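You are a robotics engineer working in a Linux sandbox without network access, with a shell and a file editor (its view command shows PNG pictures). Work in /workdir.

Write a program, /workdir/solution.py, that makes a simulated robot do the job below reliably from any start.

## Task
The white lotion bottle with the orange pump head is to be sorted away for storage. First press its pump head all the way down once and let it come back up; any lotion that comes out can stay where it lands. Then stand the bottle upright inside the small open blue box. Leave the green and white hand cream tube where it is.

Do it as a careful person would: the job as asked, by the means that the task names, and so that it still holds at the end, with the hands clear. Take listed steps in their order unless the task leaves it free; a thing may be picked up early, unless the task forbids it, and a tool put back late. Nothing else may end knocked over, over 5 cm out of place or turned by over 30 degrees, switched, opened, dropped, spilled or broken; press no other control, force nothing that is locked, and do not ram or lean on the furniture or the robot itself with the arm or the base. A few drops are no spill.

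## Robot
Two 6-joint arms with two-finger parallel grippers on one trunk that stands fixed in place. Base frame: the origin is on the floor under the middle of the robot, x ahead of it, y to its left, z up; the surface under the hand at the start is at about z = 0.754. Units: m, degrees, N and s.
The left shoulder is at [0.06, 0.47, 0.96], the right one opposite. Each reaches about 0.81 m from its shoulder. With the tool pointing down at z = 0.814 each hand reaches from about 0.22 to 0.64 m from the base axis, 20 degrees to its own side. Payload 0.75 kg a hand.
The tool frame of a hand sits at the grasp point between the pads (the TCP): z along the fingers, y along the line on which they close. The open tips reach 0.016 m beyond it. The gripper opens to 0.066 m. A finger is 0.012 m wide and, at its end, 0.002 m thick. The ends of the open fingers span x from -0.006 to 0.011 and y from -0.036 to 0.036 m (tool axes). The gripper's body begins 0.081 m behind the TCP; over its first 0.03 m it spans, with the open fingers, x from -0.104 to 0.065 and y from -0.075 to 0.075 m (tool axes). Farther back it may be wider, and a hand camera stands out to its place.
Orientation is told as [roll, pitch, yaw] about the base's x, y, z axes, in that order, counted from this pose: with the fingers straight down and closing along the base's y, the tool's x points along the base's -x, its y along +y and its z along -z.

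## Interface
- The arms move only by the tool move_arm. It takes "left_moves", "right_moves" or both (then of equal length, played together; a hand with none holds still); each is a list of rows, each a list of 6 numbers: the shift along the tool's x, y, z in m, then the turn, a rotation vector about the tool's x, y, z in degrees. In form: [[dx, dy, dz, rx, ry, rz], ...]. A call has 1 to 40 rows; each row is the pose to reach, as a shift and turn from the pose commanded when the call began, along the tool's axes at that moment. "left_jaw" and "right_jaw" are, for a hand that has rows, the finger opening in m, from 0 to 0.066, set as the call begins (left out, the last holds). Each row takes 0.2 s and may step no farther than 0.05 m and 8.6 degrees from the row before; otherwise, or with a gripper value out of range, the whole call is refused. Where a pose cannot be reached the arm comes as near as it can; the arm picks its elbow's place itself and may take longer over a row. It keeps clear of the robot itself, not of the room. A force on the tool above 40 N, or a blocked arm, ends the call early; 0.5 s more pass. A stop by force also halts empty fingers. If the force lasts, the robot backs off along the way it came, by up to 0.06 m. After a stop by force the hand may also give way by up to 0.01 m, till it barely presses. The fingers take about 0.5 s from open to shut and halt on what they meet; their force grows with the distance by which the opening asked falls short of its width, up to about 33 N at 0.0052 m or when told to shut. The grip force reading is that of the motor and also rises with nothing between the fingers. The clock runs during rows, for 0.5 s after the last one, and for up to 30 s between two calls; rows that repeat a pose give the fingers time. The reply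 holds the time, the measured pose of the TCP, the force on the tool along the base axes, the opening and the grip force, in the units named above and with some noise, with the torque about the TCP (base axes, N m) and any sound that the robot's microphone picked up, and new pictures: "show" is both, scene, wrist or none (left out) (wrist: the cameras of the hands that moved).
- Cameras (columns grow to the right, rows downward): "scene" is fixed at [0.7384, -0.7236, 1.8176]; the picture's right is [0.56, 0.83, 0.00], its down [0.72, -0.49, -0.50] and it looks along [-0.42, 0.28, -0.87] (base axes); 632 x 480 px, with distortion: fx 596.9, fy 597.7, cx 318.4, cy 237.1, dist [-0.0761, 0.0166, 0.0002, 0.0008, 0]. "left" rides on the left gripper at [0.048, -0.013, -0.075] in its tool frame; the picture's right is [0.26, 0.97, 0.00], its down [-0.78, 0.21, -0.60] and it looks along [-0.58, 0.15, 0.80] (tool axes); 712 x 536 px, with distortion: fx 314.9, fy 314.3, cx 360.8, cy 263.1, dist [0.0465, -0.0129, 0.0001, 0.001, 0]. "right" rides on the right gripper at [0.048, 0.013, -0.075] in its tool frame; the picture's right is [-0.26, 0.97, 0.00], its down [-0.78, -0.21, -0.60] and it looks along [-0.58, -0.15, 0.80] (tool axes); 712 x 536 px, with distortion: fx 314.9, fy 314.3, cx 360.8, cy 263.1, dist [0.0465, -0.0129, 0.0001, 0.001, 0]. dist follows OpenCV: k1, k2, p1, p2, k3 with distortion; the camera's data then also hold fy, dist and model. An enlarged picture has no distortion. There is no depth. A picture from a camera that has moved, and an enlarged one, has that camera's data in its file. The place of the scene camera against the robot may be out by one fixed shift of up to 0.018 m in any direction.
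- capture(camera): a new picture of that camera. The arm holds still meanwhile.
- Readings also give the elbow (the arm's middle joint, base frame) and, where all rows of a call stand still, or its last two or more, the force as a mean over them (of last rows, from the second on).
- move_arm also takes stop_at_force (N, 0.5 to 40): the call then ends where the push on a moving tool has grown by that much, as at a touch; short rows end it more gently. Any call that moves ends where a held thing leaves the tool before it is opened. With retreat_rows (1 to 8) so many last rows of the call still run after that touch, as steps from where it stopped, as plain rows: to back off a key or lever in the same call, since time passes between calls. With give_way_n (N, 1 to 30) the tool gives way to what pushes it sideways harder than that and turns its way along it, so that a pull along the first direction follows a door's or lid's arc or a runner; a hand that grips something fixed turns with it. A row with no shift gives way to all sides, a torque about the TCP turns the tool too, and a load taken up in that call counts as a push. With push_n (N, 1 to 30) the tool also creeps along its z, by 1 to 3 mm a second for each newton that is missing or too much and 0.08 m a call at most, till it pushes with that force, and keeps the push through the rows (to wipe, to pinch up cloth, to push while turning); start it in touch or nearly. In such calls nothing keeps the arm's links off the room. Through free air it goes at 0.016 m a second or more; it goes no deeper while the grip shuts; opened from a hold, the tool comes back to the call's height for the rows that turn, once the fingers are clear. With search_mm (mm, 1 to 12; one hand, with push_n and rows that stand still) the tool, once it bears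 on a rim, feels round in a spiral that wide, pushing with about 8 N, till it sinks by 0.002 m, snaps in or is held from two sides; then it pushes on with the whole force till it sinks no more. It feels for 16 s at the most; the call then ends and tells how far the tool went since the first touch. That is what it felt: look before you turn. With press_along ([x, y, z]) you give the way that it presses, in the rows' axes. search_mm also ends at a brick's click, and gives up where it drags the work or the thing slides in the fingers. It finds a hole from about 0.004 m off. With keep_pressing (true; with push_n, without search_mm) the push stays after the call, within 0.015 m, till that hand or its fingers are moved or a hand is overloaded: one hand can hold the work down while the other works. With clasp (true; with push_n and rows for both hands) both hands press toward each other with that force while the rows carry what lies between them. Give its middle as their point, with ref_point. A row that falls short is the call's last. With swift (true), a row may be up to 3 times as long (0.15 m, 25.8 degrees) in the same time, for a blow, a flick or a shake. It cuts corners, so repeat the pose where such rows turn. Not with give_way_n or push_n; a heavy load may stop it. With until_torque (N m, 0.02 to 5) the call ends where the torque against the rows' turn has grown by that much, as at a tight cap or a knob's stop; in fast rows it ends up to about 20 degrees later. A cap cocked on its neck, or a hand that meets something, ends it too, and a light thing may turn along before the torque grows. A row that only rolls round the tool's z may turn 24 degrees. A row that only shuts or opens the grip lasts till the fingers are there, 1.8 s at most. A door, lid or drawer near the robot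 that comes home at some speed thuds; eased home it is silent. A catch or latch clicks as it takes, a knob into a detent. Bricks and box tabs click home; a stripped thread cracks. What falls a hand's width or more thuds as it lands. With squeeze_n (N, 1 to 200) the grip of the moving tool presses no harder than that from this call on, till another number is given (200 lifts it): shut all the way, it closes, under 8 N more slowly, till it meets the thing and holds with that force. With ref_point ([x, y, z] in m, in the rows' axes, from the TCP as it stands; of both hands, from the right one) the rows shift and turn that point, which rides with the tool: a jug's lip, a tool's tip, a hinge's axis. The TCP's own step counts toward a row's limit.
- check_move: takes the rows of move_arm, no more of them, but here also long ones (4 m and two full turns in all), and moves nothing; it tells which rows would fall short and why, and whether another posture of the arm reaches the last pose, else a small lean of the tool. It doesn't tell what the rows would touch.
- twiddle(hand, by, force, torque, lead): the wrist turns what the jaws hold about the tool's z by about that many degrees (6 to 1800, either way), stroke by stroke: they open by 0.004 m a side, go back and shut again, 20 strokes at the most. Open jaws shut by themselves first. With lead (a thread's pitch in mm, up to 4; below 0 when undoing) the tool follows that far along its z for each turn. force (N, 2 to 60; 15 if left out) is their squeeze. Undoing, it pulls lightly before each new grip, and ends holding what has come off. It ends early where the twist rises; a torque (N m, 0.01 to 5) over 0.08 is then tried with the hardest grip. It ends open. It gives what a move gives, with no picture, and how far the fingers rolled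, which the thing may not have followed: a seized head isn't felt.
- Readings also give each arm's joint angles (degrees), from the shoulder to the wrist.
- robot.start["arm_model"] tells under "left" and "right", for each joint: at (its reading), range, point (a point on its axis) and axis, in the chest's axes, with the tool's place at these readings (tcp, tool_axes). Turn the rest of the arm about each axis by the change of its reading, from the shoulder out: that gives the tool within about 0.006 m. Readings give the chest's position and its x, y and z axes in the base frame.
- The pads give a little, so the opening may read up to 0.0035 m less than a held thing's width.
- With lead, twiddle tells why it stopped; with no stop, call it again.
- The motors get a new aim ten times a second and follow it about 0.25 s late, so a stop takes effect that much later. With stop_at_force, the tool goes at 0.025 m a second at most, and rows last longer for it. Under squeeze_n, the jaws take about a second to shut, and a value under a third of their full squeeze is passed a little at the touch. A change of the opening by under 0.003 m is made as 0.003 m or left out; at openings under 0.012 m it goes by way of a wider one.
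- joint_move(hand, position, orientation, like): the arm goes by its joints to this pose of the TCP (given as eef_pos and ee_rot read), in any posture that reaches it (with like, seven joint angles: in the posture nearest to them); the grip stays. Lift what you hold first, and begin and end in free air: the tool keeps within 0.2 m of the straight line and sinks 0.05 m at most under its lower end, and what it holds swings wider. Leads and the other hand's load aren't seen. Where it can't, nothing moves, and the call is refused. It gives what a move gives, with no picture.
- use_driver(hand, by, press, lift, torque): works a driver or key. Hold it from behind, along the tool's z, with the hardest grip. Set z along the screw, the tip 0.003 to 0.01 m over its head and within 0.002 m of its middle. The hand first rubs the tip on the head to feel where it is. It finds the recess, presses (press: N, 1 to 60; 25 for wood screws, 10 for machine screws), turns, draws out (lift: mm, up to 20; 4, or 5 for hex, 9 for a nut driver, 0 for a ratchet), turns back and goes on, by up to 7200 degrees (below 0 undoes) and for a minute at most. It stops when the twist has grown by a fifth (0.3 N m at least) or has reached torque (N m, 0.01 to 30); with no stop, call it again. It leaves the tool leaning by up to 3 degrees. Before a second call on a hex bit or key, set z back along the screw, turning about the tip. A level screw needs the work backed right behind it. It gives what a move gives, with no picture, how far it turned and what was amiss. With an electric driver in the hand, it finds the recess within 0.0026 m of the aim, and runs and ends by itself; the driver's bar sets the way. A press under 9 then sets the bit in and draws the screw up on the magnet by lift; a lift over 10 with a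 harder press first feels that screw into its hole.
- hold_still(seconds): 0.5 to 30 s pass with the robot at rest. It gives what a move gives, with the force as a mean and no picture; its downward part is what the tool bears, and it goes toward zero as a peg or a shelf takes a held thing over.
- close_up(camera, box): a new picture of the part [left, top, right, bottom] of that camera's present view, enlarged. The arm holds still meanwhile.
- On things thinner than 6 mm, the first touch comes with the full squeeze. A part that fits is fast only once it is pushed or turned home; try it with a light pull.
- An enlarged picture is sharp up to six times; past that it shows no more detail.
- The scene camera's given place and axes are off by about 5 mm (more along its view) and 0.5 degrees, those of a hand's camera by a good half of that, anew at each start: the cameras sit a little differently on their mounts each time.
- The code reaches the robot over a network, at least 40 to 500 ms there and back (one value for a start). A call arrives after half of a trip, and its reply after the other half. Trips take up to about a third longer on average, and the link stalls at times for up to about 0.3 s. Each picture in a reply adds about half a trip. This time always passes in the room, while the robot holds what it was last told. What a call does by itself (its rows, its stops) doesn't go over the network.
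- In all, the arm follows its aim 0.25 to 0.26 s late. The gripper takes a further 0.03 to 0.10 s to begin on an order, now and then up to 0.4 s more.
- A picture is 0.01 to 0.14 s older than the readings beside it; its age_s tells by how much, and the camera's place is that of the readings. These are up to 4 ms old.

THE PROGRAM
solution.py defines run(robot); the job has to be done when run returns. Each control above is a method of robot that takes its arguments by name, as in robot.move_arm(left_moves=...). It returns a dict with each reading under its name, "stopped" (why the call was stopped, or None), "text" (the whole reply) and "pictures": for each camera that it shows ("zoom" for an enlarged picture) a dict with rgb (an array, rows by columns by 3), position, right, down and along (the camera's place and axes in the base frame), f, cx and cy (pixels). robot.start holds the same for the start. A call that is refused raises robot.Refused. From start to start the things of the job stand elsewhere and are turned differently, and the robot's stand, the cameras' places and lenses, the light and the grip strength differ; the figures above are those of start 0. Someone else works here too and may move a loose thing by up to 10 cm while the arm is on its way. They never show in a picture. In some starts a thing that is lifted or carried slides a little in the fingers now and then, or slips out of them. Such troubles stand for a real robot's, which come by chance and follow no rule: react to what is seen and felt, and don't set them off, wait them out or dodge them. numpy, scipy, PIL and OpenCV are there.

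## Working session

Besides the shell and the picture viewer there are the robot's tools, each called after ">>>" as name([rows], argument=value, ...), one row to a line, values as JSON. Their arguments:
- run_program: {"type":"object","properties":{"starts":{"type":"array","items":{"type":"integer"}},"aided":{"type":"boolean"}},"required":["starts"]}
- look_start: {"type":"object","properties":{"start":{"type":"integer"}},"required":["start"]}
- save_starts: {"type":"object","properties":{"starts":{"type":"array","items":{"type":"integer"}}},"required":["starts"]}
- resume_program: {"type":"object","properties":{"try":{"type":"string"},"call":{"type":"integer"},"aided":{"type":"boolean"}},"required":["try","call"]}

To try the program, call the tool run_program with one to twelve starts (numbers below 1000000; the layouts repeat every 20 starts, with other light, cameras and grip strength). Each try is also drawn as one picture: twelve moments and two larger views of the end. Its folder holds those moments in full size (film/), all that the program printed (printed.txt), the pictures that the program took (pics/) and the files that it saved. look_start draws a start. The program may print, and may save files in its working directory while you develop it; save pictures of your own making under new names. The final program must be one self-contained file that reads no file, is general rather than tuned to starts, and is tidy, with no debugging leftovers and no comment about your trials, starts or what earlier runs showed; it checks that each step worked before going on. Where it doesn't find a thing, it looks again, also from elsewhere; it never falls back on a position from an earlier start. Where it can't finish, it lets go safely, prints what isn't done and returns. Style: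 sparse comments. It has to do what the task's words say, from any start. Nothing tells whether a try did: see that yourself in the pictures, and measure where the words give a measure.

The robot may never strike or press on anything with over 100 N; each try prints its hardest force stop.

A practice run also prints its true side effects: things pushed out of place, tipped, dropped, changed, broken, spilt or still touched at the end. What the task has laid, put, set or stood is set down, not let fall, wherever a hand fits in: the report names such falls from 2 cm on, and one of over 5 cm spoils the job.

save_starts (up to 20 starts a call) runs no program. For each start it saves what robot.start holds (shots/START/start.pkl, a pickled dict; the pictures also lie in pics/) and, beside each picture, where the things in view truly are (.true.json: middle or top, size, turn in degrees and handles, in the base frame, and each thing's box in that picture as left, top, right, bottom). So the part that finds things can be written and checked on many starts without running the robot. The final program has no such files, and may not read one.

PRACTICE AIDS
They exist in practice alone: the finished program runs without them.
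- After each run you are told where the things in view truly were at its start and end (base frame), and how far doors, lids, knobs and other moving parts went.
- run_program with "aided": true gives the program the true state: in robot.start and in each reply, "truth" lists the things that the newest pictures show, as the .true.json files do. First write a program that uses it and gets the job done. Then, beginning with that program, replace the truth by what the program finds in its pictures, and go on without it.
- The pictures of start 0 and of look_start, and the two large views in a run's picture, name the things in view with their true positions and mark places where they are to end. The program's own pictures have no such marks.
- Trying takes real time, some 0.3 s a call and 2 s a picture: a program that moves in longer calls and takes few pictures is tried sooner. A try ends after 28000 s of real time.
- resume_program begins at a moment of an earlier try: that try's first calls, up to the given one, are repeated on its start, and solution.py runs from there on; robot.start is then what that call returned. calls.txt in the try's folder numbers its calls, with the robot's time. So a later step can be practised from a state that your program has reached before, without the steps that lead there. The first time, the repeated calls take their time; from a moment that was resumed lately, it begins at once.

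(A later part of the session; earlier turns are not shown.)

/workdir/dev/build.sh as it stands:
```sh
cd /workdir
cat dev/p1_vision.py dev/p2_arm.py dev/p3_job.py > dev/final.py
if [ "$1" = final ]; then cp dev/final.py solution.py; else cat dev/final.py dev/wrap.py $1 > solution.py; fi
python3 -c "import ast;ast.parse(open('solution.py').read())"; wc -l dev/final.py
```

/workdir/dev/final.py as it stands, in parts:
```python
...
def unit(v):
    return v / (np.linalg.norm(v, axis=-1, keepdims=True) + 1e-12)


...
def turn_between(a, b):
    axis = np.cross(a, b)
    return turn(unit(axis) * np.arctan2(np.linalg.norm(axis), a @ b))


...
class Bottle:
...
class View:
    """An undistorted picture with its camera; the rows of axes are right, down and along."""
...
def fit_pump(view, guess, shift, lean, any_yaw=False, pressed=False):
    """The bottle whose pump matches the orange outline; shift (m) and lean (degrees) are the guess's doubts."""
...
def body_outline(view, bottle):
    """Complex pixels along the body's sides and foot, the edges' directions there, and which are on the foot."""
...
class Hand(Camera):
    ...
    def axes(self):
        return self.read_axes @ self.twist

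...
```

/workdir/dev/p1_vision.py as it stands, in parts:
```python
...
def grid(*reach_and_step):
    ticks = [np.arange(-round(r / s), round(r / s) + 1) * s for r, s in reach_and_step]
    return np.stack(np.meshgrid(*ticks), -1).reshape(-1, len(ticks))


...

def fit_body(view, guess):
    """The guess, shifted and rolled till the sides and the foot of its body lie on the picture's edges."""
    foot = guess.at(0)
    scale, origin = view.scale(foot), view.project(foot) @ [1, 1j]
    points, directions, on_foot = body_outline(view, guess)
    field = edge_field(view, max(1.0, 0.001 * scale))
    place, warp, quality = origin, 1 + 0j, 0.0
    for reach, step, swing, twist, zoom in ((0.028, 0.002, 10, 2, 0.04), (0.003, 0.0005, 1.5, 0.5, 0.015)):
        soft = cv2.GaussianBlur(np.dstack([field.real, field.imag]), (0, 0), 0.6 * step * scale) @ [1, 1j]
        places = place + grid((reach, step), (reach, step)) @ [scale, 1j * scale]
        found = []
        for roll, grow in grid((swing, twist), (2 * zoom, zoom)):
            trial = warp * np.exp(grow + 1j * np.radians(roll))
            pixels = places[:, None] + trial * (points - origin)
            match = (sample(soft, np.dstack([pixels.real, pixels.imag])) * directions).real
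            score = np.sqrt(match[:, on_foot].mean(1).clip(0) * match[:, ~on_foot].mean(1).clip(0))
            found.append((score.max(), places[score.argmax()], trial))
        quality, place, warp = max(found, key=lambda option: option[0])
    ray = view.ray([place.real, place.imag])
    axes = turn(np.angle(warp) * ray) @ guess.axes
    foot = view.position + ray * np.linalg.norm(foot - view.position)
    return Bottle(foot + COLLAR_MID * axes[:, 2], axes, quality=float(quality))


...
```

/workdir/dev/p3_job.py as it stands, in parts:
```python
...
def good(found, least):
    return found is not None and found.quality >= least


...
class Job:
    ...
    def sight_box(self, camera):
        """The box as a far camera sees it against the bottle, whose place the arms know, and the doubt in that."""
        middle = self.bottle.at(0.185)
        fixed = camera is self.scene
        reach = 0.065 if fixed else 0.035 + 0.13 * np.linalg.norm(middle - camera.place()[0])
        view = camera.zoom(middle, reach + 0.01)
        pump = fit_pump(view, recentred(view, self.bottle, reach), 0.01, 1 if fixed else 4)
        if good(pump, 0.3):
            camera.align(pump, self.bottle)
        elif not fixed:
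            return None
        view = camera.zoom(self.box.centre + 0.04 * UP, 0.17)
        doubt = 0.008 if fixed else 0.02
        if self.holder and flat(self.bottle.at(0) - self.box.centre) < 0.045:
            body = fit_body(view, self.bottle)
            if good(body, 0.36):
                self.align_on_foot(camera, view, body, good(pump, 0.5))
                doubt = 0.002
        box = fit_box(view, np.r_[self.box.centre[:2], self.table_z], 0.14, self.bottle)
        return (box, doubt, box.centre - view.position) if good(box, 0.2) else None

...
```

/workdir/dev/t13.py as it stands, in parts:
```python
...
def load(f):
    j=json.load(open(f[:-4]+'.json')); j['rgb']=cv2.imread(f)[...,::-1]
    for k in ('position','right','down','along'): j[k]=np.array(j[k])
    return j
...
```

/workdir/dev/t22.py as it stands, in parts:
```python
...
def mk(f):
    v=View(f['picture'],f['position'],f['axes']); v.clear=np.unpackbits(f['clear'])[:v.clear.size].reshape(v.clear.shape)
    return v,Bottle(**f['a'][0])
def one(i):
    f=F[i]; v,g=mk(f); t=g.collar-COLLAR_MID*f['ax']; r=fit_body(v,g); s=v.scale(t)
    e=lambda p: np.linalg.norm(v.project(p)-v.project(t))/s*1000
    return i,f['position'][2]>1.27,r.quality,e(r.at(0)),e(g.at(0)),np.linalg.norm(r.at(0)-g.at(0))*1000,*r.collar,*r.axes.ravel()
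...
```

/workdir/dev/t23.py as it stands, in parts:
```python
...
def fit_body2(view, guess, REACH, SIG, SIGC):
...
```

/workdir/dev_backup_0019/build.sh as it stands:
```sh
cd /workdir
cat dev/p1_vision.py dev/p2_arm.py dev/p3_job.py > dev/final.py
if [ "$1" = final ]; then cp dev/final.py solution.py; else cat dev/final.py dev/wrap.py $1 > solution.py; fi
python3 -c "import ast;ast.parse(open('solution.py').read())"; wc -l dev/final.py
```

```bash
cd /workdir && cat > dev/t24.py <<'EOF'
import sys,pickle,numpy as np,cv2
sys.path.insert(0,'dev')
from final import *
from t22 import F, mk
from t23 import fit_body2
tiles=[]
for i in map(int,sys.argv[1:]):
    f=F[i]; v,g=mk(f); r=fit_body2(v,g,0.028,9,9)
    t=Bottle(g.collar,turn_between(g.axes[:,2],f['ax'])@g.axes)
    im=(np.clip(v.rgb/np.percentile(v.rgb,99),0,1)*255).astype(np.uint8)[...,::-1].copy()
    for b,c in ((t,(0,200,0)),(r,(0,0,255))):
        for p in body_outline(v,b)[0]: cv2.circle(im,(int(p.real),int(p.imag)),2,c,-1)
    im=cv2.resize(im,(560,424)); cv2.putText(im,'%d %s c%d q%.2f'%(i,f['run'],f['call'],r.quality),(5,20),0,.6,(0,0,255),2); tiles.append(im)
while len(tiles)%3: tiles.append(tiles[0]*0)
cv2.imwrite('dev/o.png',np.vstack([np.hstack(tiles[k:k+3]) for k in range(0,len(tiles),3)]))
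EOF
python3 - <<'EOF'
import pickle
F=pickle.load(open('/workdir/dev/bodies.pkl','rb'))
print([(i,f['call']) for i,f in enumerate(F) if f['run'][:3]=='050'][:8])
EOF
python3 dev/t24.py 106 199 113 198 172 219
```

```text
[(217, 166), (218, 168), (219, 172), (220, 174), (221, 178), (222, 180), (223, 184), (224, 186)]
```

View /workdir/dev/o.png

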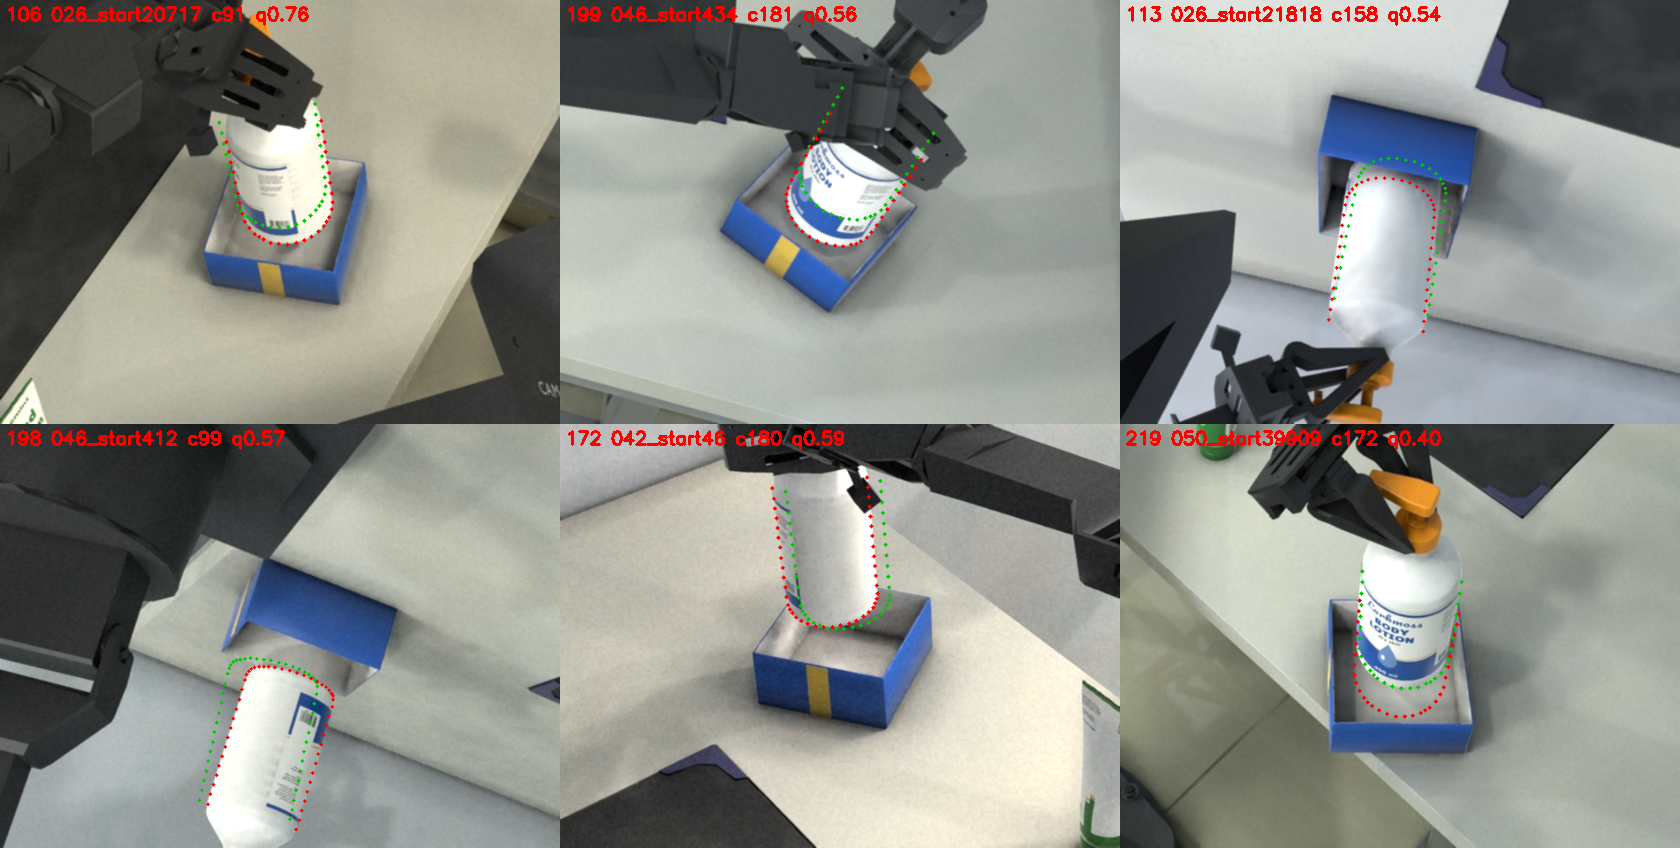

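```bash
cd /workdir && cat dev/wrap.py | sed -n 1,80p
```

```text
# ---- development wrapper ----
import pickle as _pk, time as _time
np.set_printoptions(precision=1, suppress=True, linewidth=220)
_run = run
_D = {'log': [], 'pic': 0, 'truth': {}, 'fits': [], 'job': None}
def _say(*a): _D['log'].append(' '.join(str(x) for x in a))
def _true():
    T = _D['truth']
    if ' pump' not in T or 'ottle' not in T: return None
    top = np.array(T[' pump']['handles'][0]); mid = np.array(T['ottle']['centre'])
    ax = -np.array(T[' pump']['axis']); ax = unit(ax + unit(top - mid))
    return Bottle((mid + ax * 0.0765 + top + ax * (T[' pump']['now'] - 0.04)) / 2, turn_between(UP, ax) @ turn(UP * np.radians(T['ottle']['yaw'] + 180)), T[' pump']['now'])
class _Proxy:
    def __init__(s, r): s.r = r; s.start = r.start; s.Refused = r.Refused; s.keep(r.start)
    def keep(s, r):
        if r.get('truth') is not None: _D['truth'].pop(' pump', 0); _D['truth'].pop('ottle', 0)
        for t in r.get('truth') or []:
            if 'body lotion' not in t['name'] and t['name'] not in ('card box', 'gift box', 'hand cream tube'): continue
            _D['truth'][t['name'][-5:]] = t
            if t['name'] == 'gift box': _D['truth']['d box'] = {'top': list(np.array(t['centre']) - [0, 0, 0.022])}
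    def __getattr__(s, n):
        def f(**k):
            r = getattr(s.r, n)(**k); s.keep(r); _D['pic'] += 1; _D['reply'] = r
            if r.get('pictures'): _D['picture'] = list(r['pictures'].values())[0]
            if n in ('move_arm', 'joint_move'):
                h = k.get('hand') or ('left' if 'left_moves' in k else 'right'); b = _true()
                extra = [l for l in r['text'].split('\n') if not l.startswith(('t:', 'left', 'right', 'chest', 'stop'))]
                if b is not None and 'd box' in _D['truth'] and _D['job'] and _D['job'].holder: extra.append('foot-box %s' % ((b.at(0) - _D['truth']['d box']['top']) * 1000))
                _say('  #%d' % _D['pic'], r['t'], h[0], len(k.get(h + '_moves', [])), np.array(r[h + '_eef_pos']) * 1000, np.array(r[h + '_ee_rot']), 'F', np.array(r[h + '_ft_force']), 'w', r[h + '_grip_width'], r[h + '_finger_force'], 'j%.0f,%.0f' % tuple(r[h + '_joint angles'][4:6]), (r['stopped'] or '')[:70], extra or '',
                     '' if b is None else '| %s lean %.1f sunk %.1f' % (b.collar * 1000, b.lean, b.sunk * 1000))
                if b is not None: _D.setdefault('hist', []).append((b.sunk, b.lean, _D['job'] is not None and _D['job'].pressed, (b.at(0) - _D['truth']['d box']['top']) * 1000 if 'd box' in _D['truth'] else np.full(3, 999)))
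                _D['maxF'] = max(_D.get('maxF', 0), np.linalg.norm(r[h + '_ft_force']))
            return r
        return f
_fp, _fb = fit_pump, fit_box
def _keep(kind, view, a, k):
    _D['fits'].append(dict(kind=kind, call=_D['pic'], picture=_D.get('picture'), position=view.position, axes=view.axes, clear=np.packbits(view.clear), a=[vars(x) if isinstance(x, Bottle) else x for x in a], k=k, truth=dict(_D['truth']), held=_D['job'].holder is not None))
def fit_pump(view, *a, **k):
    r = _fp(view, *a, **k); b = _true(); _keep('pump', view, a, k)
    _say('  #%d pump' % _D['pic'], None if r is None else 'q%.2f %s lean %.1f sunk %.1f' % (r.quality, r.collar * 1000, r.lean, r.sunk * 1000), '' if r is None or b is None else 'err %s' % ((r.collar - b.collar) * 1000))
    return r
def fit_box(view, *a, **k):
    r = _fb(view, *a, **k); b = _true(); _keep('box', view, a, k); e = ''
    if b is not None and 'd box' in _D['truth']:
        x = np.array(_D['truth']['d box']['top']); e = 'err %s relerr %s' % ((r.centre - x)[:2] * 1000, (r.centre - a[2].at(0) - x + b.at(0))[:2] * 1000)
    _say('  #%d box q%.2f' % (_D['pic'], r.quality), r.centre * 1000, 'from', view.position * 100, e)
    return r
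_fbo = fit_body
def fit_body(view, *a):
    r = _fbo(view, *a); _keep('body', view, a, {}); _say('  #%d body q%.2f' % (_D['pic'], r.quality), (r.at(0) - a[0].at(0)) * 1000); return r
def _trace(cls, name):
    g = getattr(cls, name)
    def f(s, *a, **k):
        _D['job'] = s
        _say(name, *[x.name if isinstance(x, Camera) else ('%s tilt %d heads %s cost %.1f' % (x.hand.name, x.tilt, x.headings[[0, -1]], x.cost) if isinstance(x, Carry) else '') for x in a])
        try: r = g(s, *a, **k)
        except Exception as e: _say('!!', name, repr(e)); raise
        b = _true()
        if b is not None and s.bottle is not None and name in ('inspect', 'check_grip', 'locate_box'):
            _say('  =', name, 'collar err', (s.bottle.collar - b.collar) * 1000, 'foot err', (s.bottle.at(0) - b.at(0)) * 1000,
                 'FUSED %s' % ((s.box.centre - s.bottle.at(0) - _D['truth']['d box']['top'] + b.at(0))[:2] * 1000) if name == 'locate_box' else '')
        if name == 'check_grip': _say('  grip', s.grip.collar * 1000, s.grip.axes[:, 2] * 57.3)
        return r
    setattr(cls, name, f)
for _n in 'find_bottle find_box inspect locate_box stand_by press_pump push_home await_rise take check_grip carry bring enter_box lower release store_bottle put_back peel_off back_off'.split():
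    if hasattr(Job, _n): _trace(Job, _n)
_eo = Job.ease_off
def _ease(*a): _say('ease_off'); return _eo(*a)
Job.ease_off = staticmethod(_ease)
def run(robot):
    t = _time.process_time()
    try: _run(_Proxy(robot))
    finally:
        H = _D.get('hist', []); e = ''
        if H:
            rim = [h[3][:2] for h in H if h[3][2] < 52 and flat(h[3]) < 40]
            e = 'presses %d presslean %.1f lean %.1f later sunk %.1f rim %s' % (sum(a[0] < 0.005 <= b[0] for a, b in zip(H, H[1:])), max([h[1] for h in H if h[0] > 0.0005 or not h[2]], default=0), max(h[1] for h in H),
                 1000 * max([b[0] for a, b in zip(H, H[1:]) if a[2] and b[0] > a[0] + 1e-4], default=0), rim[0] if rim else None) + ' final %s' % ([h[3] for h in H][-1])
```

```bash
cd /workdir && cat > dev/t21.py <<'EOF'
import sys,glob,pickle,os,numpy as np
sys.path.insert(0,'dev')
from final import *
def true(T):
    if ' pump' not in T or 'ottle' not in T: return None
    top = np.array(T[' pump']['handles'][0]); mid = np.array(T['ottle']['centre'])
    return unit(-np.array(T[' pump']['axis']) + unit(top - mid))
out=[]
for p in sorted(glob.glob('runs/*/fits.pkl')):
    d=p.split('/')[1]
    if d<'019' or d[:3] in ('028','023'): continue
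    L=pickle.load(open(p,'rb'))
    for prev,f in zip(L,L[1:]):
        if f['kind']!='body': continue
        ax=true(f['truth'])
        if ax is None: continue
        q=0
        if prev['kind']=='pump':
            v=View(prev['picture'],prev['position'],prev['axes']); v.clear=np.unpackbits(prev['clear'])[:v.clear.size].reshape(v.clear.shape)
            r=fit_pump(v,Bottle(**prev['a'][0]),*prev['a'][1:],**prev['k']); q=r.quality if r else 0
        f=dict(f,ax=ax,run=d,pq=q); del f['truth']; out.append(f)
pickle.dump(out,open('dev/bodies.pkl','wb')); print(len(out))
EOF
time python3 dev/t21.py && python3 dev/t22.py >/dev/null && python3 - <<'EOF'
import pickle,numpy as np
F=pickle.load(open('/workdir/dev/bodies.pkl','rb')); R=np.load('/workdir/dev/bodyres.npy')
pq=np.array([f['pq'] for f in F]); ok=np.array([f['run'][:3]!='050' or f['call']<175 for f in F])
for sc in (1,0):
  for lo,hi in ((0,.3),(.3,.5),(.5,.7),(.7,1)):
    m=(R[:,1]==sc)&(pq>=lo)&(pq<hi)&ok
    print(sc,lo,hi,m.sum(),[(int(r[0]),round(r[2],2),round(r[3]),round(r[5])) for r in R[m] if r[3]>7 or r[5]>10])
EOF
```

```text
243
1 0 0.3 38 [(20, np.float64(0.49), 10, 7), (108, np.float64(0.77), 15, 15), (110, np.float64(0.46), 8, 11), (112, np.float64(0.26), 39, 32), (114, np.float64(0.25), 45, 38), (116, np.float64(0.32), 45, 36), (118, np.float64(0.23), 40, 33), (120, np.float64(0.22), 11, 9), (122, np.float64(0.21), 39, 31), (124, np.float64(0.22), 39, 32), (126, np.float64(0.24), 33, 28), (128, np.float64(0.67), 26, 30), (130, np.float64(0.51), 26, 29), (141, np.float64(0.19), 37, 37), (147, np.float64(0.44), 10, 14), (149, np.float64(0.45), 28, 30), (172, np.float64(0.59), 10, 7), (174, np.float64(0.56), 11, 20), (176, np.float64(0.6), 10, 19), (199, np.float64(0.56), 25, 21), (201, np.float64(0.52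), 26, 23)]
1 0.3 0.5 4 [(106, np.float64(0.76), 14, 15)]
1 0.5 0.7 22 []
1 0.7 1 53 [(33, np.float64(0.55), 0, 10), (93, np.float64(0.48), 5, 13), (143, np.float64(0.48), 5, 13), (219, np.float64(0.4), 22, 22)]
0 0 0.3 0 []
0 0.3 0.5 12 [(198, np.float64(0.57), 16, 14)]
0 0.5 0.7 57 [(21, np.float64(0.62), 8, 2), (111, np.float64(0.59), 8, 5), (113, np.float64(0.54), 17, 15), (115, np.float64(0.52), 16, 14), (117, np.float64(0.54), 19, 15), (119, np.float64(0.44), 23, 19), (121, np.float64(0.44), 29, 25), (123, np.float64(0.39), 35, 31), (125, np.float64(0.33), 33, 29), (127, np.float64(0.42), 28, 25), (129, np.float64(0.58), 7, 7), (131, np.float64(0.6), 8, 5), (148, np.float64(0.57), 7, 4), (150, np.float64(0.57), 10, 8), (220, np.float64(0.58), 12, 16)]
0 0.7 1 35 []
real	0m18.938s
user	0m16.272s
sys	0m2.156s
```

```bash
cd /workdir && python3 - <<'EOF'
import re
p='dev/p1_vision.py'; s=open(p).read()
s=s.replace('''def fit_body(view, guess):
    """The guess, shifted and rolled till the sides and the foot of its body lie on the picture's edges."""''','''def fit_body(view, guess, reach):
    """The guess, rolled and shifted within reach till its body's sides and foot lie on the picture's edges."""''')
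s=s.replace('''    for reach, step, swing, twist, zoom in ((0.028, 0.002, 10, 2, 0.04), (0.003, 0.0005, 1.5, 0.5, 0.015)):''','''    for span, step, swing, twist, zoom in ((reach, 0.002, 10, 2, 0.04), (0.003, 0.0005, 1.5, 0.5, 0.015)):''')
s=s.replace('''        places = place + grid((reach, step), (reach, step)) @ [scale, 1j * scale]
''','''        places = place + grid((span, step), (span, step)) @ [scale, 1j * scale]
        nearness = 1 / (1 + abs((places - origin) / (2.5 * reach * scale)) ** 2)
''')
s=s.replace('''            score = np.sqrt(match[:, on_foot]''','''            score = nearness * np.sqrt(match[:, on_foot]''')
open(p,'w').write(s)
p='dev/p3_job.py'; s=open(p).read()
s=s.replace('''            body = fit_body(view, self.bottle)
''','''            body = fit_body(view, self.bottle, 0.012 if good(pump, 0.5) else 0.028)
''')
open(p,'w').write(s)
p='dev/t22.py'; s=open(p).read()
s=s.replace("r=fit_body(v,g)","r=fit_body(v,g,0.012 if f['pq']>=.5 else 0.028)")
open(p,'w').write(s)
EOF
sh dev/build.sh && python3 dev/t22.py && python3 - <<'EOF'
import pickle,numpy as np
F=pickle.load(open('/workdir/dev/bodies.pkl','rb')); R=np.load('/workdir/dev/bodyres.npy')
pq=np.array([f['pq'] for f in F]); ok=np.array([f['run'][:3]!='050' or f['call']<175 for f in F])
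for sc in (1,0):
  for lo,hi in ((0,.5),(.5,1)):
    m=(R[:,1]==sc)&(pq>=lo)&(pq<hi)&ok
    print(sc,lo,hi,m.sum(),[(int(r[0]),float(round(r[2],2)),round(r[3]),round(r[5])) for r in R[m] if r[3]>7 or r[5]>10 or r[2]<.38])
EOF
```

```text
1282 dev/final.py
scene 117 guess err pct50/90/99/max [ 3.5  7.6 10.3 10.7]
  q 0 0.25 n 6 err med 20.9 p90 36.7 max 40.4 bad 4
  q 0.3 0.36 n 4 err med 14.4 p90 25.5 max 25.6 bad 2
  q 0.36 0.42 n 7 err med 3.6 p90 26.2 max 27.8 bad 2
  q 0.42 0.5 n 24 err med 2.2 p90 10.3 max 25.7 bad 4
  q 0.5 1 n 76 err med 1.9 p90 5.2 max 25.9 bad 5
  bad: [('019_start49', 103, 0.49, 10, 6), ('026_start20717', 91, 0.73, 14, 1), ('026_start20717', 97, 0.73, 15, 1), ('026_start21818', 162, 0.34, 25, 5), ('026_start21818', 168, 0.39, 25, 6), ('026_start21818', 222, 0.56, 26, 5), ('026_start21818', 230, 0.43, 26, 5), ('027_start21818', 151, 0.42, 10, 4), ('027_start21818', 157, 0.38, 28, 3), ('042_start52', 177, 0.51, 11, 9)]
hand 104 guess err pct50/90/99/max [ 1.7  6.7  7.8 17.7]
  q 0 0.25 n 4 err med 16.1 p90 16.6 max 16.8 bad 4
  q 0.25 0.3 n 1 err med 19.1 p90 19.1 max 19.1 bad 1
  q 0.36 0.42 n 2 err med 15.0 p90 17.5 max 18.1 bad 2
  q 0.42 0.5 n 6 err med 2.8 p90 16.6 max 17.0 bad 2
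  q 0.5 1 n 91 err med 2.7 p90 6.3 max 16.0 bad 2
  bad: [('026_start21818', 158, 0.43, 17, 7), ('026_start21818', 164, 0.42, 16, 7), ('026_start21818', 170, 0.42, 18, 7), ('027_start21818', 159, 0.52, 10, 5), ('046_start412', 99, 0.55, 16, 2), ('050_start39909', 174, 0.41, 12, 18)]
1 0 0.5 42 [(20, 0.49, 10, 7), (101, 0.31, 3, 6), (106, 0.73, 14, 15), (108, 0.73, 15, 15), (110, 0.44, 8, 11), (112, 0.31, 26, 29), (114, 0.34, 25, 29), (116, 0.39, 25, 29), (118, 0.18, 40, 33), (120, 0.21, 11, 9), (122, 0.22, 6, 10), (124, 0.23, 6, 10), (126, 0.2, 33, 28), (128, 0.56, 26, 30), (130, 0.43, 26, 29), (141, 0.16, 31, 31), (147, 0.42, 10, 14), (149, 0.38, 28, 30), (172, 0.58, 10, 7), (174, 0.51, 11, 20), (176, 0.56, 10, 19), (199, 0.52, 25, 21), (201, 0.47, 26, 23)]
1 0.5 1 75 [(6, 0.38, 2, 1), (33, 0.5, 0, 10), (93, 0.42, 6, 13), (143, 0.41, 5, 12), (153, 0.36, 2, 7)]
0 0 0.5 12 [(198, 0.55, 16, 14)]
0 0.5 1 92 [(21, 0.62, 8, 2), (111, 0.57, 8, 4), (113, 0.43, 17, 14), (115, 0.42, 16, 14), (117, 0.42, 18, 15), (119, 0.28, 19, 15), (121, 0.24, 17, 14), (123, 0.16, 16, 12), (125, 0.18, 16, 14), (127, 0.24, 12, 10), (129, 0.55, 7, 7), (131, 0.58, 7, 5), (148, 0.56, 7, 4), (150, 0.52, 10, 8), (220, 0.41, 12, 15)]
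```

>>> run_program(starts=[39909,21818,434,20717,412,49,52,389], aided=true)

```text
start 39909: the program ran to its end; ended at 139 s after 136 calls; force stops 0; side effects: none; picture: runs/051_start39909/film.png
truly, at the start (base frame, m): body lotion pump bottle pump middle [0.446, 0.204, 0.939], slid to -0.0 (shut 0.0, open 0.013); body lotion pump bottle middle [0.456, 0.204, 0.829], turned 5.0 degrees; card box top [0.463, -0.057, 0.745], turned 87.0 degrees; hand cream tube middle [0.311, 0.217, 0.811], turned -46.0 degrees; gift box middle [0.463, -0.057, 0.767], turned 87.0 degrees
truly, at the end (base frame, m): body lotion pump bottle pump middle [0.459, -0.05, 0.943], slid to -0.0 (shut 0.0, open 0.013); body lotion pump bottle middle [0.467, -0.055, 0.833], turned -35.0 degrees; card box top [0.463, -0.057, 0.745], turned 87.0 degrees; hand cream tube middle [0.311, 0.217, 0.811], turned -46.0 degrees
truly, parts that move: body lotion pump bottle pump slides from 0 (shut) to 13 (open) mm: -0 at the start, -0 to 13 on the way, -0 at the end; binder clip jaw turns from 0 (shut) to 40 (open) degrees: -0 at the start, -0 to -0 on the way, -0 at the end
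maxF 34 cpu 10 peels 0 presses 1 presslean 1.2 lean 3.8 later sunk 0.0 rim [-0.3  1.1] final [ 4.   2.  -0.3]

start 21818: the program ran to its end; ended at 166 s after 182 calls; force stops 1, the hardest at 40 N; side effects: none; picture: runs/051_start21818/film.png
truly, at the start (base frame, m): body lotion pump bottle pump middle [0.424, 0.174, 0.947], slid to -0.0 (shut 0.0, open 0.013); body lotion pump bottle middle [0.43, 0.181, 0.837], turned 50.0 degrees; card box top [0.609, -0.038, 0.753], turned 139.0 degrees; hand cream tube middle [0.428, 0.312, 0.819], turned -46.0 degrees
truly, at the end (base frame, m): body lotion pump bottle pump middle [0.602, -0.034, 0.951], slid to -0.0 (shut 0.0, open 0.013); body lotion pump bottle middle [0.61, -0.029, 0.841], turned 35.0 degrees; card box top [0.609, -0.038, 0.753], turned 139.0 degrees; hand cream tube middle [0.428, 0.312, 0.819], turned -46.0 degrees
truly, parts that move: body lotion pump bottle pump slides from 0 (shut) to 13 (open) mm: -0 at the start, -0 to 13 on the way, -0 at the end; binder clip jaw turns from 0 (shut) to 40 (open) degrees: -0 at the start, -0 to -0 on the way, -0 at the end
maxF 36 cpu 16 peels 0 presses 1 presslean 1.2 lean 3.7 later sunk 0.0 rim [-3.8 10. ] final [ 1.   9.  -0.3]

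start 434: the program ran to its end; ended at 160 s after 147 calls; force stops 0; side effects: none; picture: runs/051_start434/film.png
truly, at the start (base frame, m): body lotion pump bottle pump middle [0.569, -0.694, 0.957], slid to -0.0 (shut 0.0, open 0.013); body lotion pump bottle middle [0.567, -0.704, 0.847], turned -101.0 degrees; card box top [0.355, -0.95, 0.763], turned 56.0 degrees
truly, at the end (base frame, m): body lotion pump bottle pump middle [0.365, -0.95, 0.961], slid to -0.0 (shut 0.0, open 0.013); body lotion pump bottle middle [0.355, -0.954, 0.851], turned -159.0 degrees; card box top [0.355, -0.95, 0.763], turned 56.0 degrees
truly, parts that move: body lotion pump bottle pump slides from 0 (shut) to 13 (open) mm: -0 at the start, -0 to 13 on the way, -0 at the end; binder clip jaw turns from 0 (shut) to 40 (open) degrees: -0 at the start, -0 to -0 on the way, -0 at the end
maxF 32 cpu 12 peels 0 presses 1 presslean 1.9 lean 3.6 later sunk 0.0 rim [ 0.6 -0.1] final [ 0.  -4.  -0.3]

start 20717: the program ran to its end; ended at 118 s after 109 calls; force stops 0; side effects: none; picture: runs/051_start20717/film.png
truly, at the start (base frame, m): body lotion pump bottle pump middle [0.426, 0.274, 0.944], slid to -0.0 (shut 0.0, open 0.013); body lotion pump bottle middle [0.416, 0.272, 0.834], turned -170.0 degrees; card box top [0.399, 0.102, 0.75], turned -118.0 degrees; hand cream tube middle [0.232, 0.336, 0.816], turned -44.0 degrees; gift box middle [0.399, 0.102, 0.772], turned -118.0 degrees; clear tape middle [0.253, 0.586, 0.755]
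truly, at the end (base frame, m): body lotion pump bottle pump middle [0.41, 0.098, 0.948], slid to -0.0 (shut 0.0, open 0.013); body lotion pump bottle middle [0.401, 0.099, 0.838], turned 171.0 degrees; card box top [0.399, 0.102, 0.75], turned -118.0 degrees; hand cream tube middle [0.232, 0.336, 0.816], turned -44.0 degrees; clear tape middle [0.253, 0.586, 0.755]; gift box middle [0.399, 0.102, 0.772], turned -118.0 degrees
truly, parts that move: body lotion pump bottle pump slides from 0 (shut) to 13 (open) mm: -0 at the start, -0 to 13 on the way, -0 at the end
maxF 31 cpu 8 peels 0 presses 1 presslean 1.8 lean 2.3 later sunk 0.0 rim [ 1. -1.] final [ 2.  -3.  -0.3]

start 412: the program ran to its end; ended at 146 s after 124 calls; force stops 0; side effects: none; picture: runs/051_start412/film.png
truly, at the start (base frame, m): body lotion pump bottle pump middle [0.479, -0.598, 0.958], slid to -0.0 (shut 0.0, open 0.013); body lotion pump bottle middle [0.474, -0.59, 0.848], turned 124.0 degrees; card box top [0.257, -0.865, 0.763], turned -89.0 degrees; hand cream tube middle [0.412, -0.449, 0.829], turned -95.0 degrees
truly, at the end (base frame, m): body lotion pump bottle pump middle [0.255, -0.875, 0.962], slid to -0.0 (shut 0.0, open 0.013); body lotion pump bottle middle [0.258, -0.866, 0.852], turned 77.0 degrees; gift box middle [0.257, -0.865, 0.785], turned -89.0 degrees
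truly, parts that move: body lotion pump bottle pump slides from 0 (shut) to 13 (open) mm: -0 at the start, -0 to 13 on the way, -0 at the end; binder clip jaw turns from 0 (shut) to 40 (open) degrees: -0 at the start, -0 to -0 on the way, -0 at the end
maxF 37 cpu 10 peels 0 presses 1 presslean 1.7 lean 2.4 later sunk 0.0 rim [ 2.  -0.7] final [ 1.  -1.   0.2]

start 49: the program ran to its end; ended at 104 s after 127 calls; force stops 0; side effects: none; picture: runs/051_start49/film.png
truly, at the start (base frame, m): body lotion pump bottle pump middle [0.446, 0.204, 0.943], slid to -0.0 (shut 0.0, open 0.013); body lotion pump bottle middle [0.456, 0.204, 0.833], turned 5.0 degrees; card box top [0.463, -0.057, 0.749], turned 87.0 degrees; hand cream tube middle [0.311, 0.217, 0.815], turned -46.0 degrees
truly, at the end (base frame, m): body lotion pump bottle pump middle [0.458, -0.052, 0.947], slid to -0.0 (shut 0.0, open 0.013); body lotion pump bottle middle [0.466, -0.058, 0.837], turned -35.0 degrees; card box top [0.463, -0.057, 0.749], turned 87.0 degrees; hand cream tube middle [0.311, 0.217, 0.815], turned -46.0 degrees
truly, parts that move: body lotion pump bottle pump slides from 0 (shut) to 13 (open) mm: -0 at the start, -0 to 13 on the way, -0 at the end; binder clip jaw turns from 0 (shut) to 40 (open) degrees: -0 at the start, -0 to -0 on the way, -0 at the end
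maxF 32 cpu 9 peels 0 presses 1 presslean 1.5 lean 3.2 later sunk 0.0 rim [5.3 1.1] final [ 3.  -1.  -0.3]

start 52: the program ran to its end; ended at 147 s after 136 calls; force stops 0; side effects: none; picture: runs/051_start52/film.png
truly, at the start (base frame, m): body lotion pump bottle pump middle [0.436, 0.23, 0.94], slid to -0.0 (shut 0.0, open 0.013); body lotion pump bottle middle [0.426, 0.232, 0.83], turned 169.0 degrees; card box top [0.468, -0.115, 0.746], turned -44.0 degrees; white plastic pouch middle [0.266, 0.616, 0.748]; gift box middle [0.468, -0.115, 0.768], turned -44.0 degrees; clear tape middle [0.308, 0.564, 0.751]
truly, at the end (base frame, m): body lotion pump bottle pump middle [0.479, -0.116, 0.944], slid to -0.0 (shut 0.0, open 0.013); body lotion pump bottle middle [0.469, -0.116, 0.834], turned 180.0 degrees; card box top [0.468, -0.115, 0.746], turned -44.0 degrees; hand cream tube middle [0.283, 0.289, 0.812], turned -50.0 degrees
truly, parts that move: body lotion pump bottle pump slides from 0 (shut) to 13 (open) mm: -0 at the start, -0 to 13 on the way, -0 at the end; binder clip jaw turns from 0 (shut) to 40 (open) degrees: -0 at the start, -0 to -0 on the way, -0 at the end
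maxF 35 cpu 11 peels 0 presses 1 presslean 1.6 lean 4.5 later sunk 0.0 rim [ 2.  -3.9] final [ 1.  -1.  -0.3]

start 389: the program ran to its end; ended at 107 s after 133 calls; force stops 0; side effects: none; picture: runs/051_start389/film.png
truly, at the start (base frame, m): body lotion pump bottle pump middle [0.446, 0.204, 0.941], slid to -0.0 (shut 0.0, open 0.013); body lotion pump bottle middle [0.456, 0.204, 0.831], turned 5.0 degrees; card box top [0.463, -0.057, 0.747], turned 87.0 degrees; hand cream tube middle [0.311, 0.217, 0.813], turned -46.0 degrees; gift box middle [0.463, -0.057, 0.769], turned 87.0 degrees
truly, at the end (base frame, m): body lotion pump bottle pump middle [0.458, -0.051, 0.945], slid to -0.0 (shut 0.0, open 0.013); body lotion pump bottle middle [0.466, -0.057, 0.835], turned -35.0 degrees; card box top [0.463, -0.057, 0.747], turned 87.0 degrees; hand cream tube middle [0.311, 0.217, 0.813], turned -46.0 degrees
truly, parts that move: body lotion pump bottle pump slides from 0 (shut) to 13 (open) mm: -0 at the start, -0 to 13 on the way, -0 at the end; binder clip jaw turns from 0 (shut) to 40 (open) degrees: -0 at the start, -0 to -0 on the way, -0 at the end
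maxF 31 cpu 10 peels 0 presses 1 presslean 1.8 lean 3.6 later sunk 0.0 rim [ 0.9 -1. ] final [ 3.   0.  -0.3]
```

```bash
cd /workdir && cat dev/tr.sh; grep -n "enter_box" runs/051_start21818/trace.txt; awk '/^enter_box/{f=1} f' runs/051_start21818/trace.txt | grep -v "^check_grip\|^  grip\|^locate_box\|^inspect" | cut -c1-210 | head -90
```

```text
# usage: tr.sh run from to
awk -v a=$2 -v b=$3 '{ if (match($0,/^  #[0-9]+/)) n=substr($0,4,RLENGTH-3)+0; if (n>=a && n<=b) print }' /workdir/runs/$1/trace.txt | grep -v "^check_grip\|^inspect\|  grip \|pump q0.[6-9]\|= inspect\|= check_grip" | sed "s/stopped in row \([0-9]*\) ([a-z]* hand): the/STOP\1/; s/on the tool passed its l[a-z]*//; s/\['foot-box/fb/; s/'\]//; s/ sunk -*0.0$//; s/  */ /g" | cut -c1-170
247:enter_box 
enter_box 
  #139 pump None 
  #140 box q0.65 [627.2 -16.2 750. ] from [ 16.4 -57.2 142.5] err [18.2 21.8] relerr [17.6 25. ]
  #141 pump q0.74 [499.6  31.2 944. ] lean 1.0 sunk -0.0 err [-2.7 -0.4  6.8]
  #142 box q0.31 [602.8 -28.8 750. ] from [ 20.8  32.  115.4] err [-6.2  9.2] relerr [-6.8 12.4]
  = locate_box collar err [ 1.9 -1.1 -1.5] foot err [ 0.5 -3.2 -1.5] FUSED [13.4 22.6]
bring  
  #143 131.8 r 6 [503.2  25.9 986.3] [  0.2 -57.5  58.7] F [  0.1   1.9 -13.8] w 0.0323 25.1 j36,21  ['foot-box [-104.1   72.7   69.8]'] | [503.3  31.7 987.7] lean 1.2 sunk -0.0
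  #144 pump q0.60 [505.   29.3 984.9] lean 0.3 sunk -0.0 err [ 1.7 -2.4 -2.8]
  = check_grip collar err [ 1.7 -2.4 -2.8] foot err [-0.3 -6.2 -2.9] 
bring   
  #145 134.1 r 6 [ 544.5   -1.3 1005.5] [  0.2 -58.5  50.6] F [-1.5 -0.1 -5.7] w 0.0323 25.3 j23,20  ['foot-box [-61.1  49.6  90.4]'] | [ 544.1    4.7 1008.2] lean 2.7 sunk -0.0
  #146 pump q0.61 [ 546.6    1.6 1004.2] lean 1.0 sunk -0.0 err [ 2.5 -3.2 -4.1]
  = check_grip collar err [ 2.5 -3.2 -4.1] foot err [ 0.4 -7.8 -4.2] 
  #147 136.2 r 6 [ 589.2  -20.9 1001.7] [  0.5 -59.1  42.5] F [-19.1 -15.6  -6. ] w 0.0323 24.7 j9,20  ['foot-box [-15.3  32.4  87. ]'] | [ 588.4  -13.9 1004.7] lean 3.4 sunk -0.0
  #148 pump q0.66 [ 591.7  -18.3 1000. ] lean 1.6 sunk -0.0 err [ 3.3 -4.4 -4.2]
  = check_grip collar err [ 3.3 -4.4 -4.2] foot err [ 1.1 -9.3 -4.4] 
  #149 137.9 r 4 [618. -25. 987.] [  0.6 -57.8  39.3] F [-22.8 -17.8  -7.4] w 0.0323 25.2 j4,24  ['foot-box [11.9 26.5 72.4]'] | [617.1 -17.7 990.2] lean 2.5 sunk -0.0
  #150 pump q0.69 [620.7 -22.5 985.6] lean 0.4 sunk -0.0 err [ 3.7 -4.8 -4.6]
  = check_grip collar err [ 3.7 -4.8 -4.6] foot err [ 0.1 -9.8 -4.8] 
  #151 pump q0.02 [624.8 -21.6 987.8] lean 0.6 sunk -0.0 err [ 7.8 -3.9 -2.5]
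  #152 body q0.43 [-1.7  9.7  7.7]
  #152 box q0.66 [623.  -32.4 751.1] from [ 16.5 -58.2 141.8] err [14.   5.6] relerr [13.8 15.4]
  #153 pump q0.62 [617.  -12.3 989.3] lean 2.8 sunk -0.0 err [-0.1  5.4 -0.9]
  #154 body q0.56 [-1.6  1.  -2.9]
  #154 box q0.66 [600.  -38.6 751.1] from [ 21.1  32.  115.8] err [-9.  -0.6] relerr [-9.2  9.2]
  = locate_box collar err [ 3.7 -4.8 -4.6] foot err [ 0.1 -9.8 -4.8] FUSED [ 1.2 12.3]
bring   
  #155 141.3 r 3 [609.3 -34.8 948.9] [  0.1 -54.4  39.6] F [ 21.2  17.6 -11.3] w 0.0323 25.0 j4,21  ['foot-box [-3.8 10.  33.8]'] | [608.9 -28.  951.7] lean 1.3 sunk -0.0
  #156 pump q0.69 [612.2 -32.8 946.7] lean 3.2 sunk -0.0 err [ 3.3 -4.8 -4.5]
  = check_grip collar err [ 3.3 -4.8 -4.5] foot err [ -0.  -10.6  -4.3] 
  #157 142.8 r 5 [608.1 -36.6 944.3] [  0.1 -53.6  39.7] F [-11.7 -10.1  -3.5] w 0.0323 24.7 j4,22 stopped in row 3 (right hand): the force on the tool passed its limit  ['foot-box [-6.7  7.1 28.8]'] | [607.6 -
!! bring Overreach('the outstretched right arm met its force limit')
  #158 pump q0.69 [610.8 -34.3 942.4] lean 3.9 sunk -0.0 err [ 3.2 -4.9 -4.4]
  = check_grip collar err [ 3.2 -4.9 -4.4] foot err [  0.3 -10.9  -4.1] 
  #159 pump q0.01 [615.6 -32.7 947.8] lean 4.0 sunk -0.0 err [ 8.  -3.4  1. ]
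  #160 body q0.37 [ 6.1 19.5 20.8]
  #160 box q0.56 [605.9 -54.1 752.5] from [ 15.8 -59.2 140.5] err [ -3.1 -16.1] relerr [-3.4 -5.2]
  #161 pump q0.65 [601.9 -28.7 945.3] lean 4.8 sunk -0.0 err [-5.7  0.6 -1.4]
  #162 body q0.52 [ 3.5 -2.9  6.5]
  #162 box q0.61 [587.1 -26.1 752.5] from [ 20.6  32.3 114.8] err [-21.9  11.9] relerr [-22.   22.8]
  = locate_box collar err [ 3.8 -4.9 -4.4] foot err [  0.1 -10.9  -4.1] FUSED [1.2 8.3]
lower  
  #163 146.2 r 3 [606.9 -39.  928.5] [  1.1 -56.3  39.1] F [5.7 4.4 1.1] w 0.0323 25.3 j10,14  ['foot-box [-3.  10.6 13.3]'] | [606.  -32.  931.2] lean 1.6 sunk -0.0
  #164 147.4 r 3 [607.2 -41.2 918. ] [  0.2 -57.5  39.7] F [2.6 1.8 1.7] w 0.0323 24.8 j11,11  ['foot-box [0.9 8.7 3.4]'] | [606.1 -34.6 921.2] lean 2.3 sunk -0.0
  #165 148.6 r 3 [608.2 -40.7 915.6] [  0.1 -58.5  39.8] F [1.7 2.3 3.7] w 0.0323 25.0 j13,9  ['foot-box [0.6 8.6 0.8]'] | [607.2 -34.  918.7] lean 1.8 sunk -0.0
  #166 149.8 r 3 [608.4 -40.3 915.7] [  0.1 -58.7  40.1] F [0.6 0.3 8.7] w 0.0323 25.2 j16,9  ['foot-box [1.  9.7 0.8]'] | [607.8 -33.6 918.7] lean 2.0 sunk -0.0
  #167 pump q0.74 [611.2 -37.8 914.1] lean 0.2 sunk -0.0 err [ 3.4 -4.2 -4.6]
  = check_grip collar err [ 3.4 -4.2 -4.6] foot err [ 0.8 -9.6 -4.7] 
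release
  #168 151.7 r 4 [608.  -43.4 907.3] [  0.1 -57.3  39.7] F [-8.3 -5.3  0.6] w 0.066 0.1 j13,10  ['foot-box [ 1.   9.  -0.3]'] | [610.  -29.  917.7] lean 0.0 sunk -0.0
back_off right  
  #169 pump q0.77 [613.3 -32.8 913.4] lean 2.2 sunk -0.0 err [ 3.3 -3.8 -4.4]
  #170 153.9 r 6 [593.  -54.9 909.2] [  0.  -56.8  39.9] F [18.1 11.  -6.1] w 0.066 0.0 j18,8   | [610.  -29.  917.7] lean 0.0 sunk -0.0
  #171 155.1 r 3 [592.7 -53.2 924.6] [  0.1 -58.3  40.3] F [14.1  9.1 -6.8] w 0.066 0.1 j22,7   | [610.  -29.  917.7] lean 0.0 sunk -0.0
  #172 pump q0.68 [612.9 -32.  912.6] lean 2.3 sunk -0.0 err [ 2.9 -3.  -5.1]
  #173 158.2 r 10 [ 531.9 -100.1  974. ] [  0.7 -58.7  39.9] F [14.4  7.6 -4.8] w 0.066 0.0 j42,5   | [610.  -29.  917.7] lean 0.0 sunk -0.0
  #174 159.4 r 3 [ 530.1 -102.5  983. ] [  0.4 -58.2  40. ] F [ 0.1  1.6 -8.6] w 0.066 0.0 j28,6   | [610.  -29.  917.7] lean 0.0 sunk -0.0
  #175 pump q0.81 [610.6 -32.5 911.7] lean 2.1 sunk -0.0 err [ 0.6 -3.5 -6.1]
  #176 pump q0.82 [610.7 -32.5 911.7] lean 2.0 sunk -0.0 err [ 0.7 -3.5 -6.1]
  = inspect collar err [ 2.4 -1.7 -2.2] foot err [ 2.4 -1.7 -2.2] 
stand_by right 
  #177 161.2 r 3 [ 523.8 -108.   994.5] [  0.5 -58.9  40. ] F [13.9  9.8 -2.8] w 0.066 0.1 j29,6   | [610.  -29.  917.7] lean 0.0 sunk -0.0
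  #178 164.4 r 13 [ 293.7 -287.  1102. ] [ -1.  -37.3  40.3] F [9.4 5.1 4. ] w 0.066 0.0 j1,57   | [610.  -29.  917.7] lean 0.0 sunk -0.0
  #179 pump q0.98 [619.7 -16.9 929.5] lean 0.4 sunk -0.0 err [ 9.7 12.1 11.7]
  #180 box q0.46 [621.  -29.4 735.7] from [ 15.6 -58.6 141.2] err [12.   8.6] relerr [ 9.6 10.3]
  #181 pump q0.94 [603.  -25.8 918. ] lean 2.8 sunk -0.0 err [-7.   3.2  0.3]
  #182 box q0.37 [617.2 -46.2 735.7] from [ 20.8  32.  115.4] err [ 8.2 -8.2] relerr [ 5.8 -6.5]
  = locate_box collar err [ 2.4 -1.7 -2.2] foot err [ 2.4 -1.7 -2.2] FUSED [7.5 6.7]
mount [array([ 4.4, -0.6, -5.4]), array([-1.4, -1.4, -4.9])] twist [array([-2.8,  3.9,  1.9]), array([ 0.4, -2.7,  1.6])]
```

```bash
cd /workdir && sh dev/build.sh final && cp solution.py dev/good_v4.py && awk 'length>120{print FILENAME": "FNR}' solution.py; python3 -m pyflakes solution.py 2>&1 | head; grep -n "truth\|open(\|pickle\|imwrite\|np.save" solution.py; grep -n "print(" solution.py; grep -n "#" solution.py; python3 - <<'EOF'
import ast,re
s=open('/workdir/solution.py').read(); t=ast.parse(s)
names=[n.name for n in ast.walk(t) if isinstance(n,(ast.FunctionDef,ast.ClassDef))]+[x.id for n in t.body if isinstance(n,ast.Assign) for tg in n.targets for x in ast.walk(tg) if isinstance(x,ast.Name)]
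print('unused:',[n for n in names if len(re.findall(r'\b'+n+r'\b',s))<2])
EOF
```

```text
1282 dev/final.py
python3.13: No module named pyflakes
1269:                print("Trying again:", setback)
1278:            print("Stopping:", trouble)
1280:        print("Not done: the pump hasn't been pressed all the way down.")
1282:        print("Not done: the bottle doesn't stand in the blue box.")
17:# The bottle, in heights above its foot.
32:# Narrow enough for the full squeeze on the collar, too wide to pinch the head of a bottle that slips.
34:# A finger's outline in tool axes, y counted from its pad: inner edge, tip, outer ridge.
81:# Convex parts about the collar's middle, with the nozzle along x.
436:# Easy distances from shoulder to wrist; beyond them the joints' friction reads as a large force.
796:    # Looking
918:    # Moving
947:    # Pressing
1014:    # Carrying
1082:                # Stay short: far out, the loaded arm can push but hardly pull back.
1144:                # Bearing down on the head would work the pump.
unused: ['run']
```

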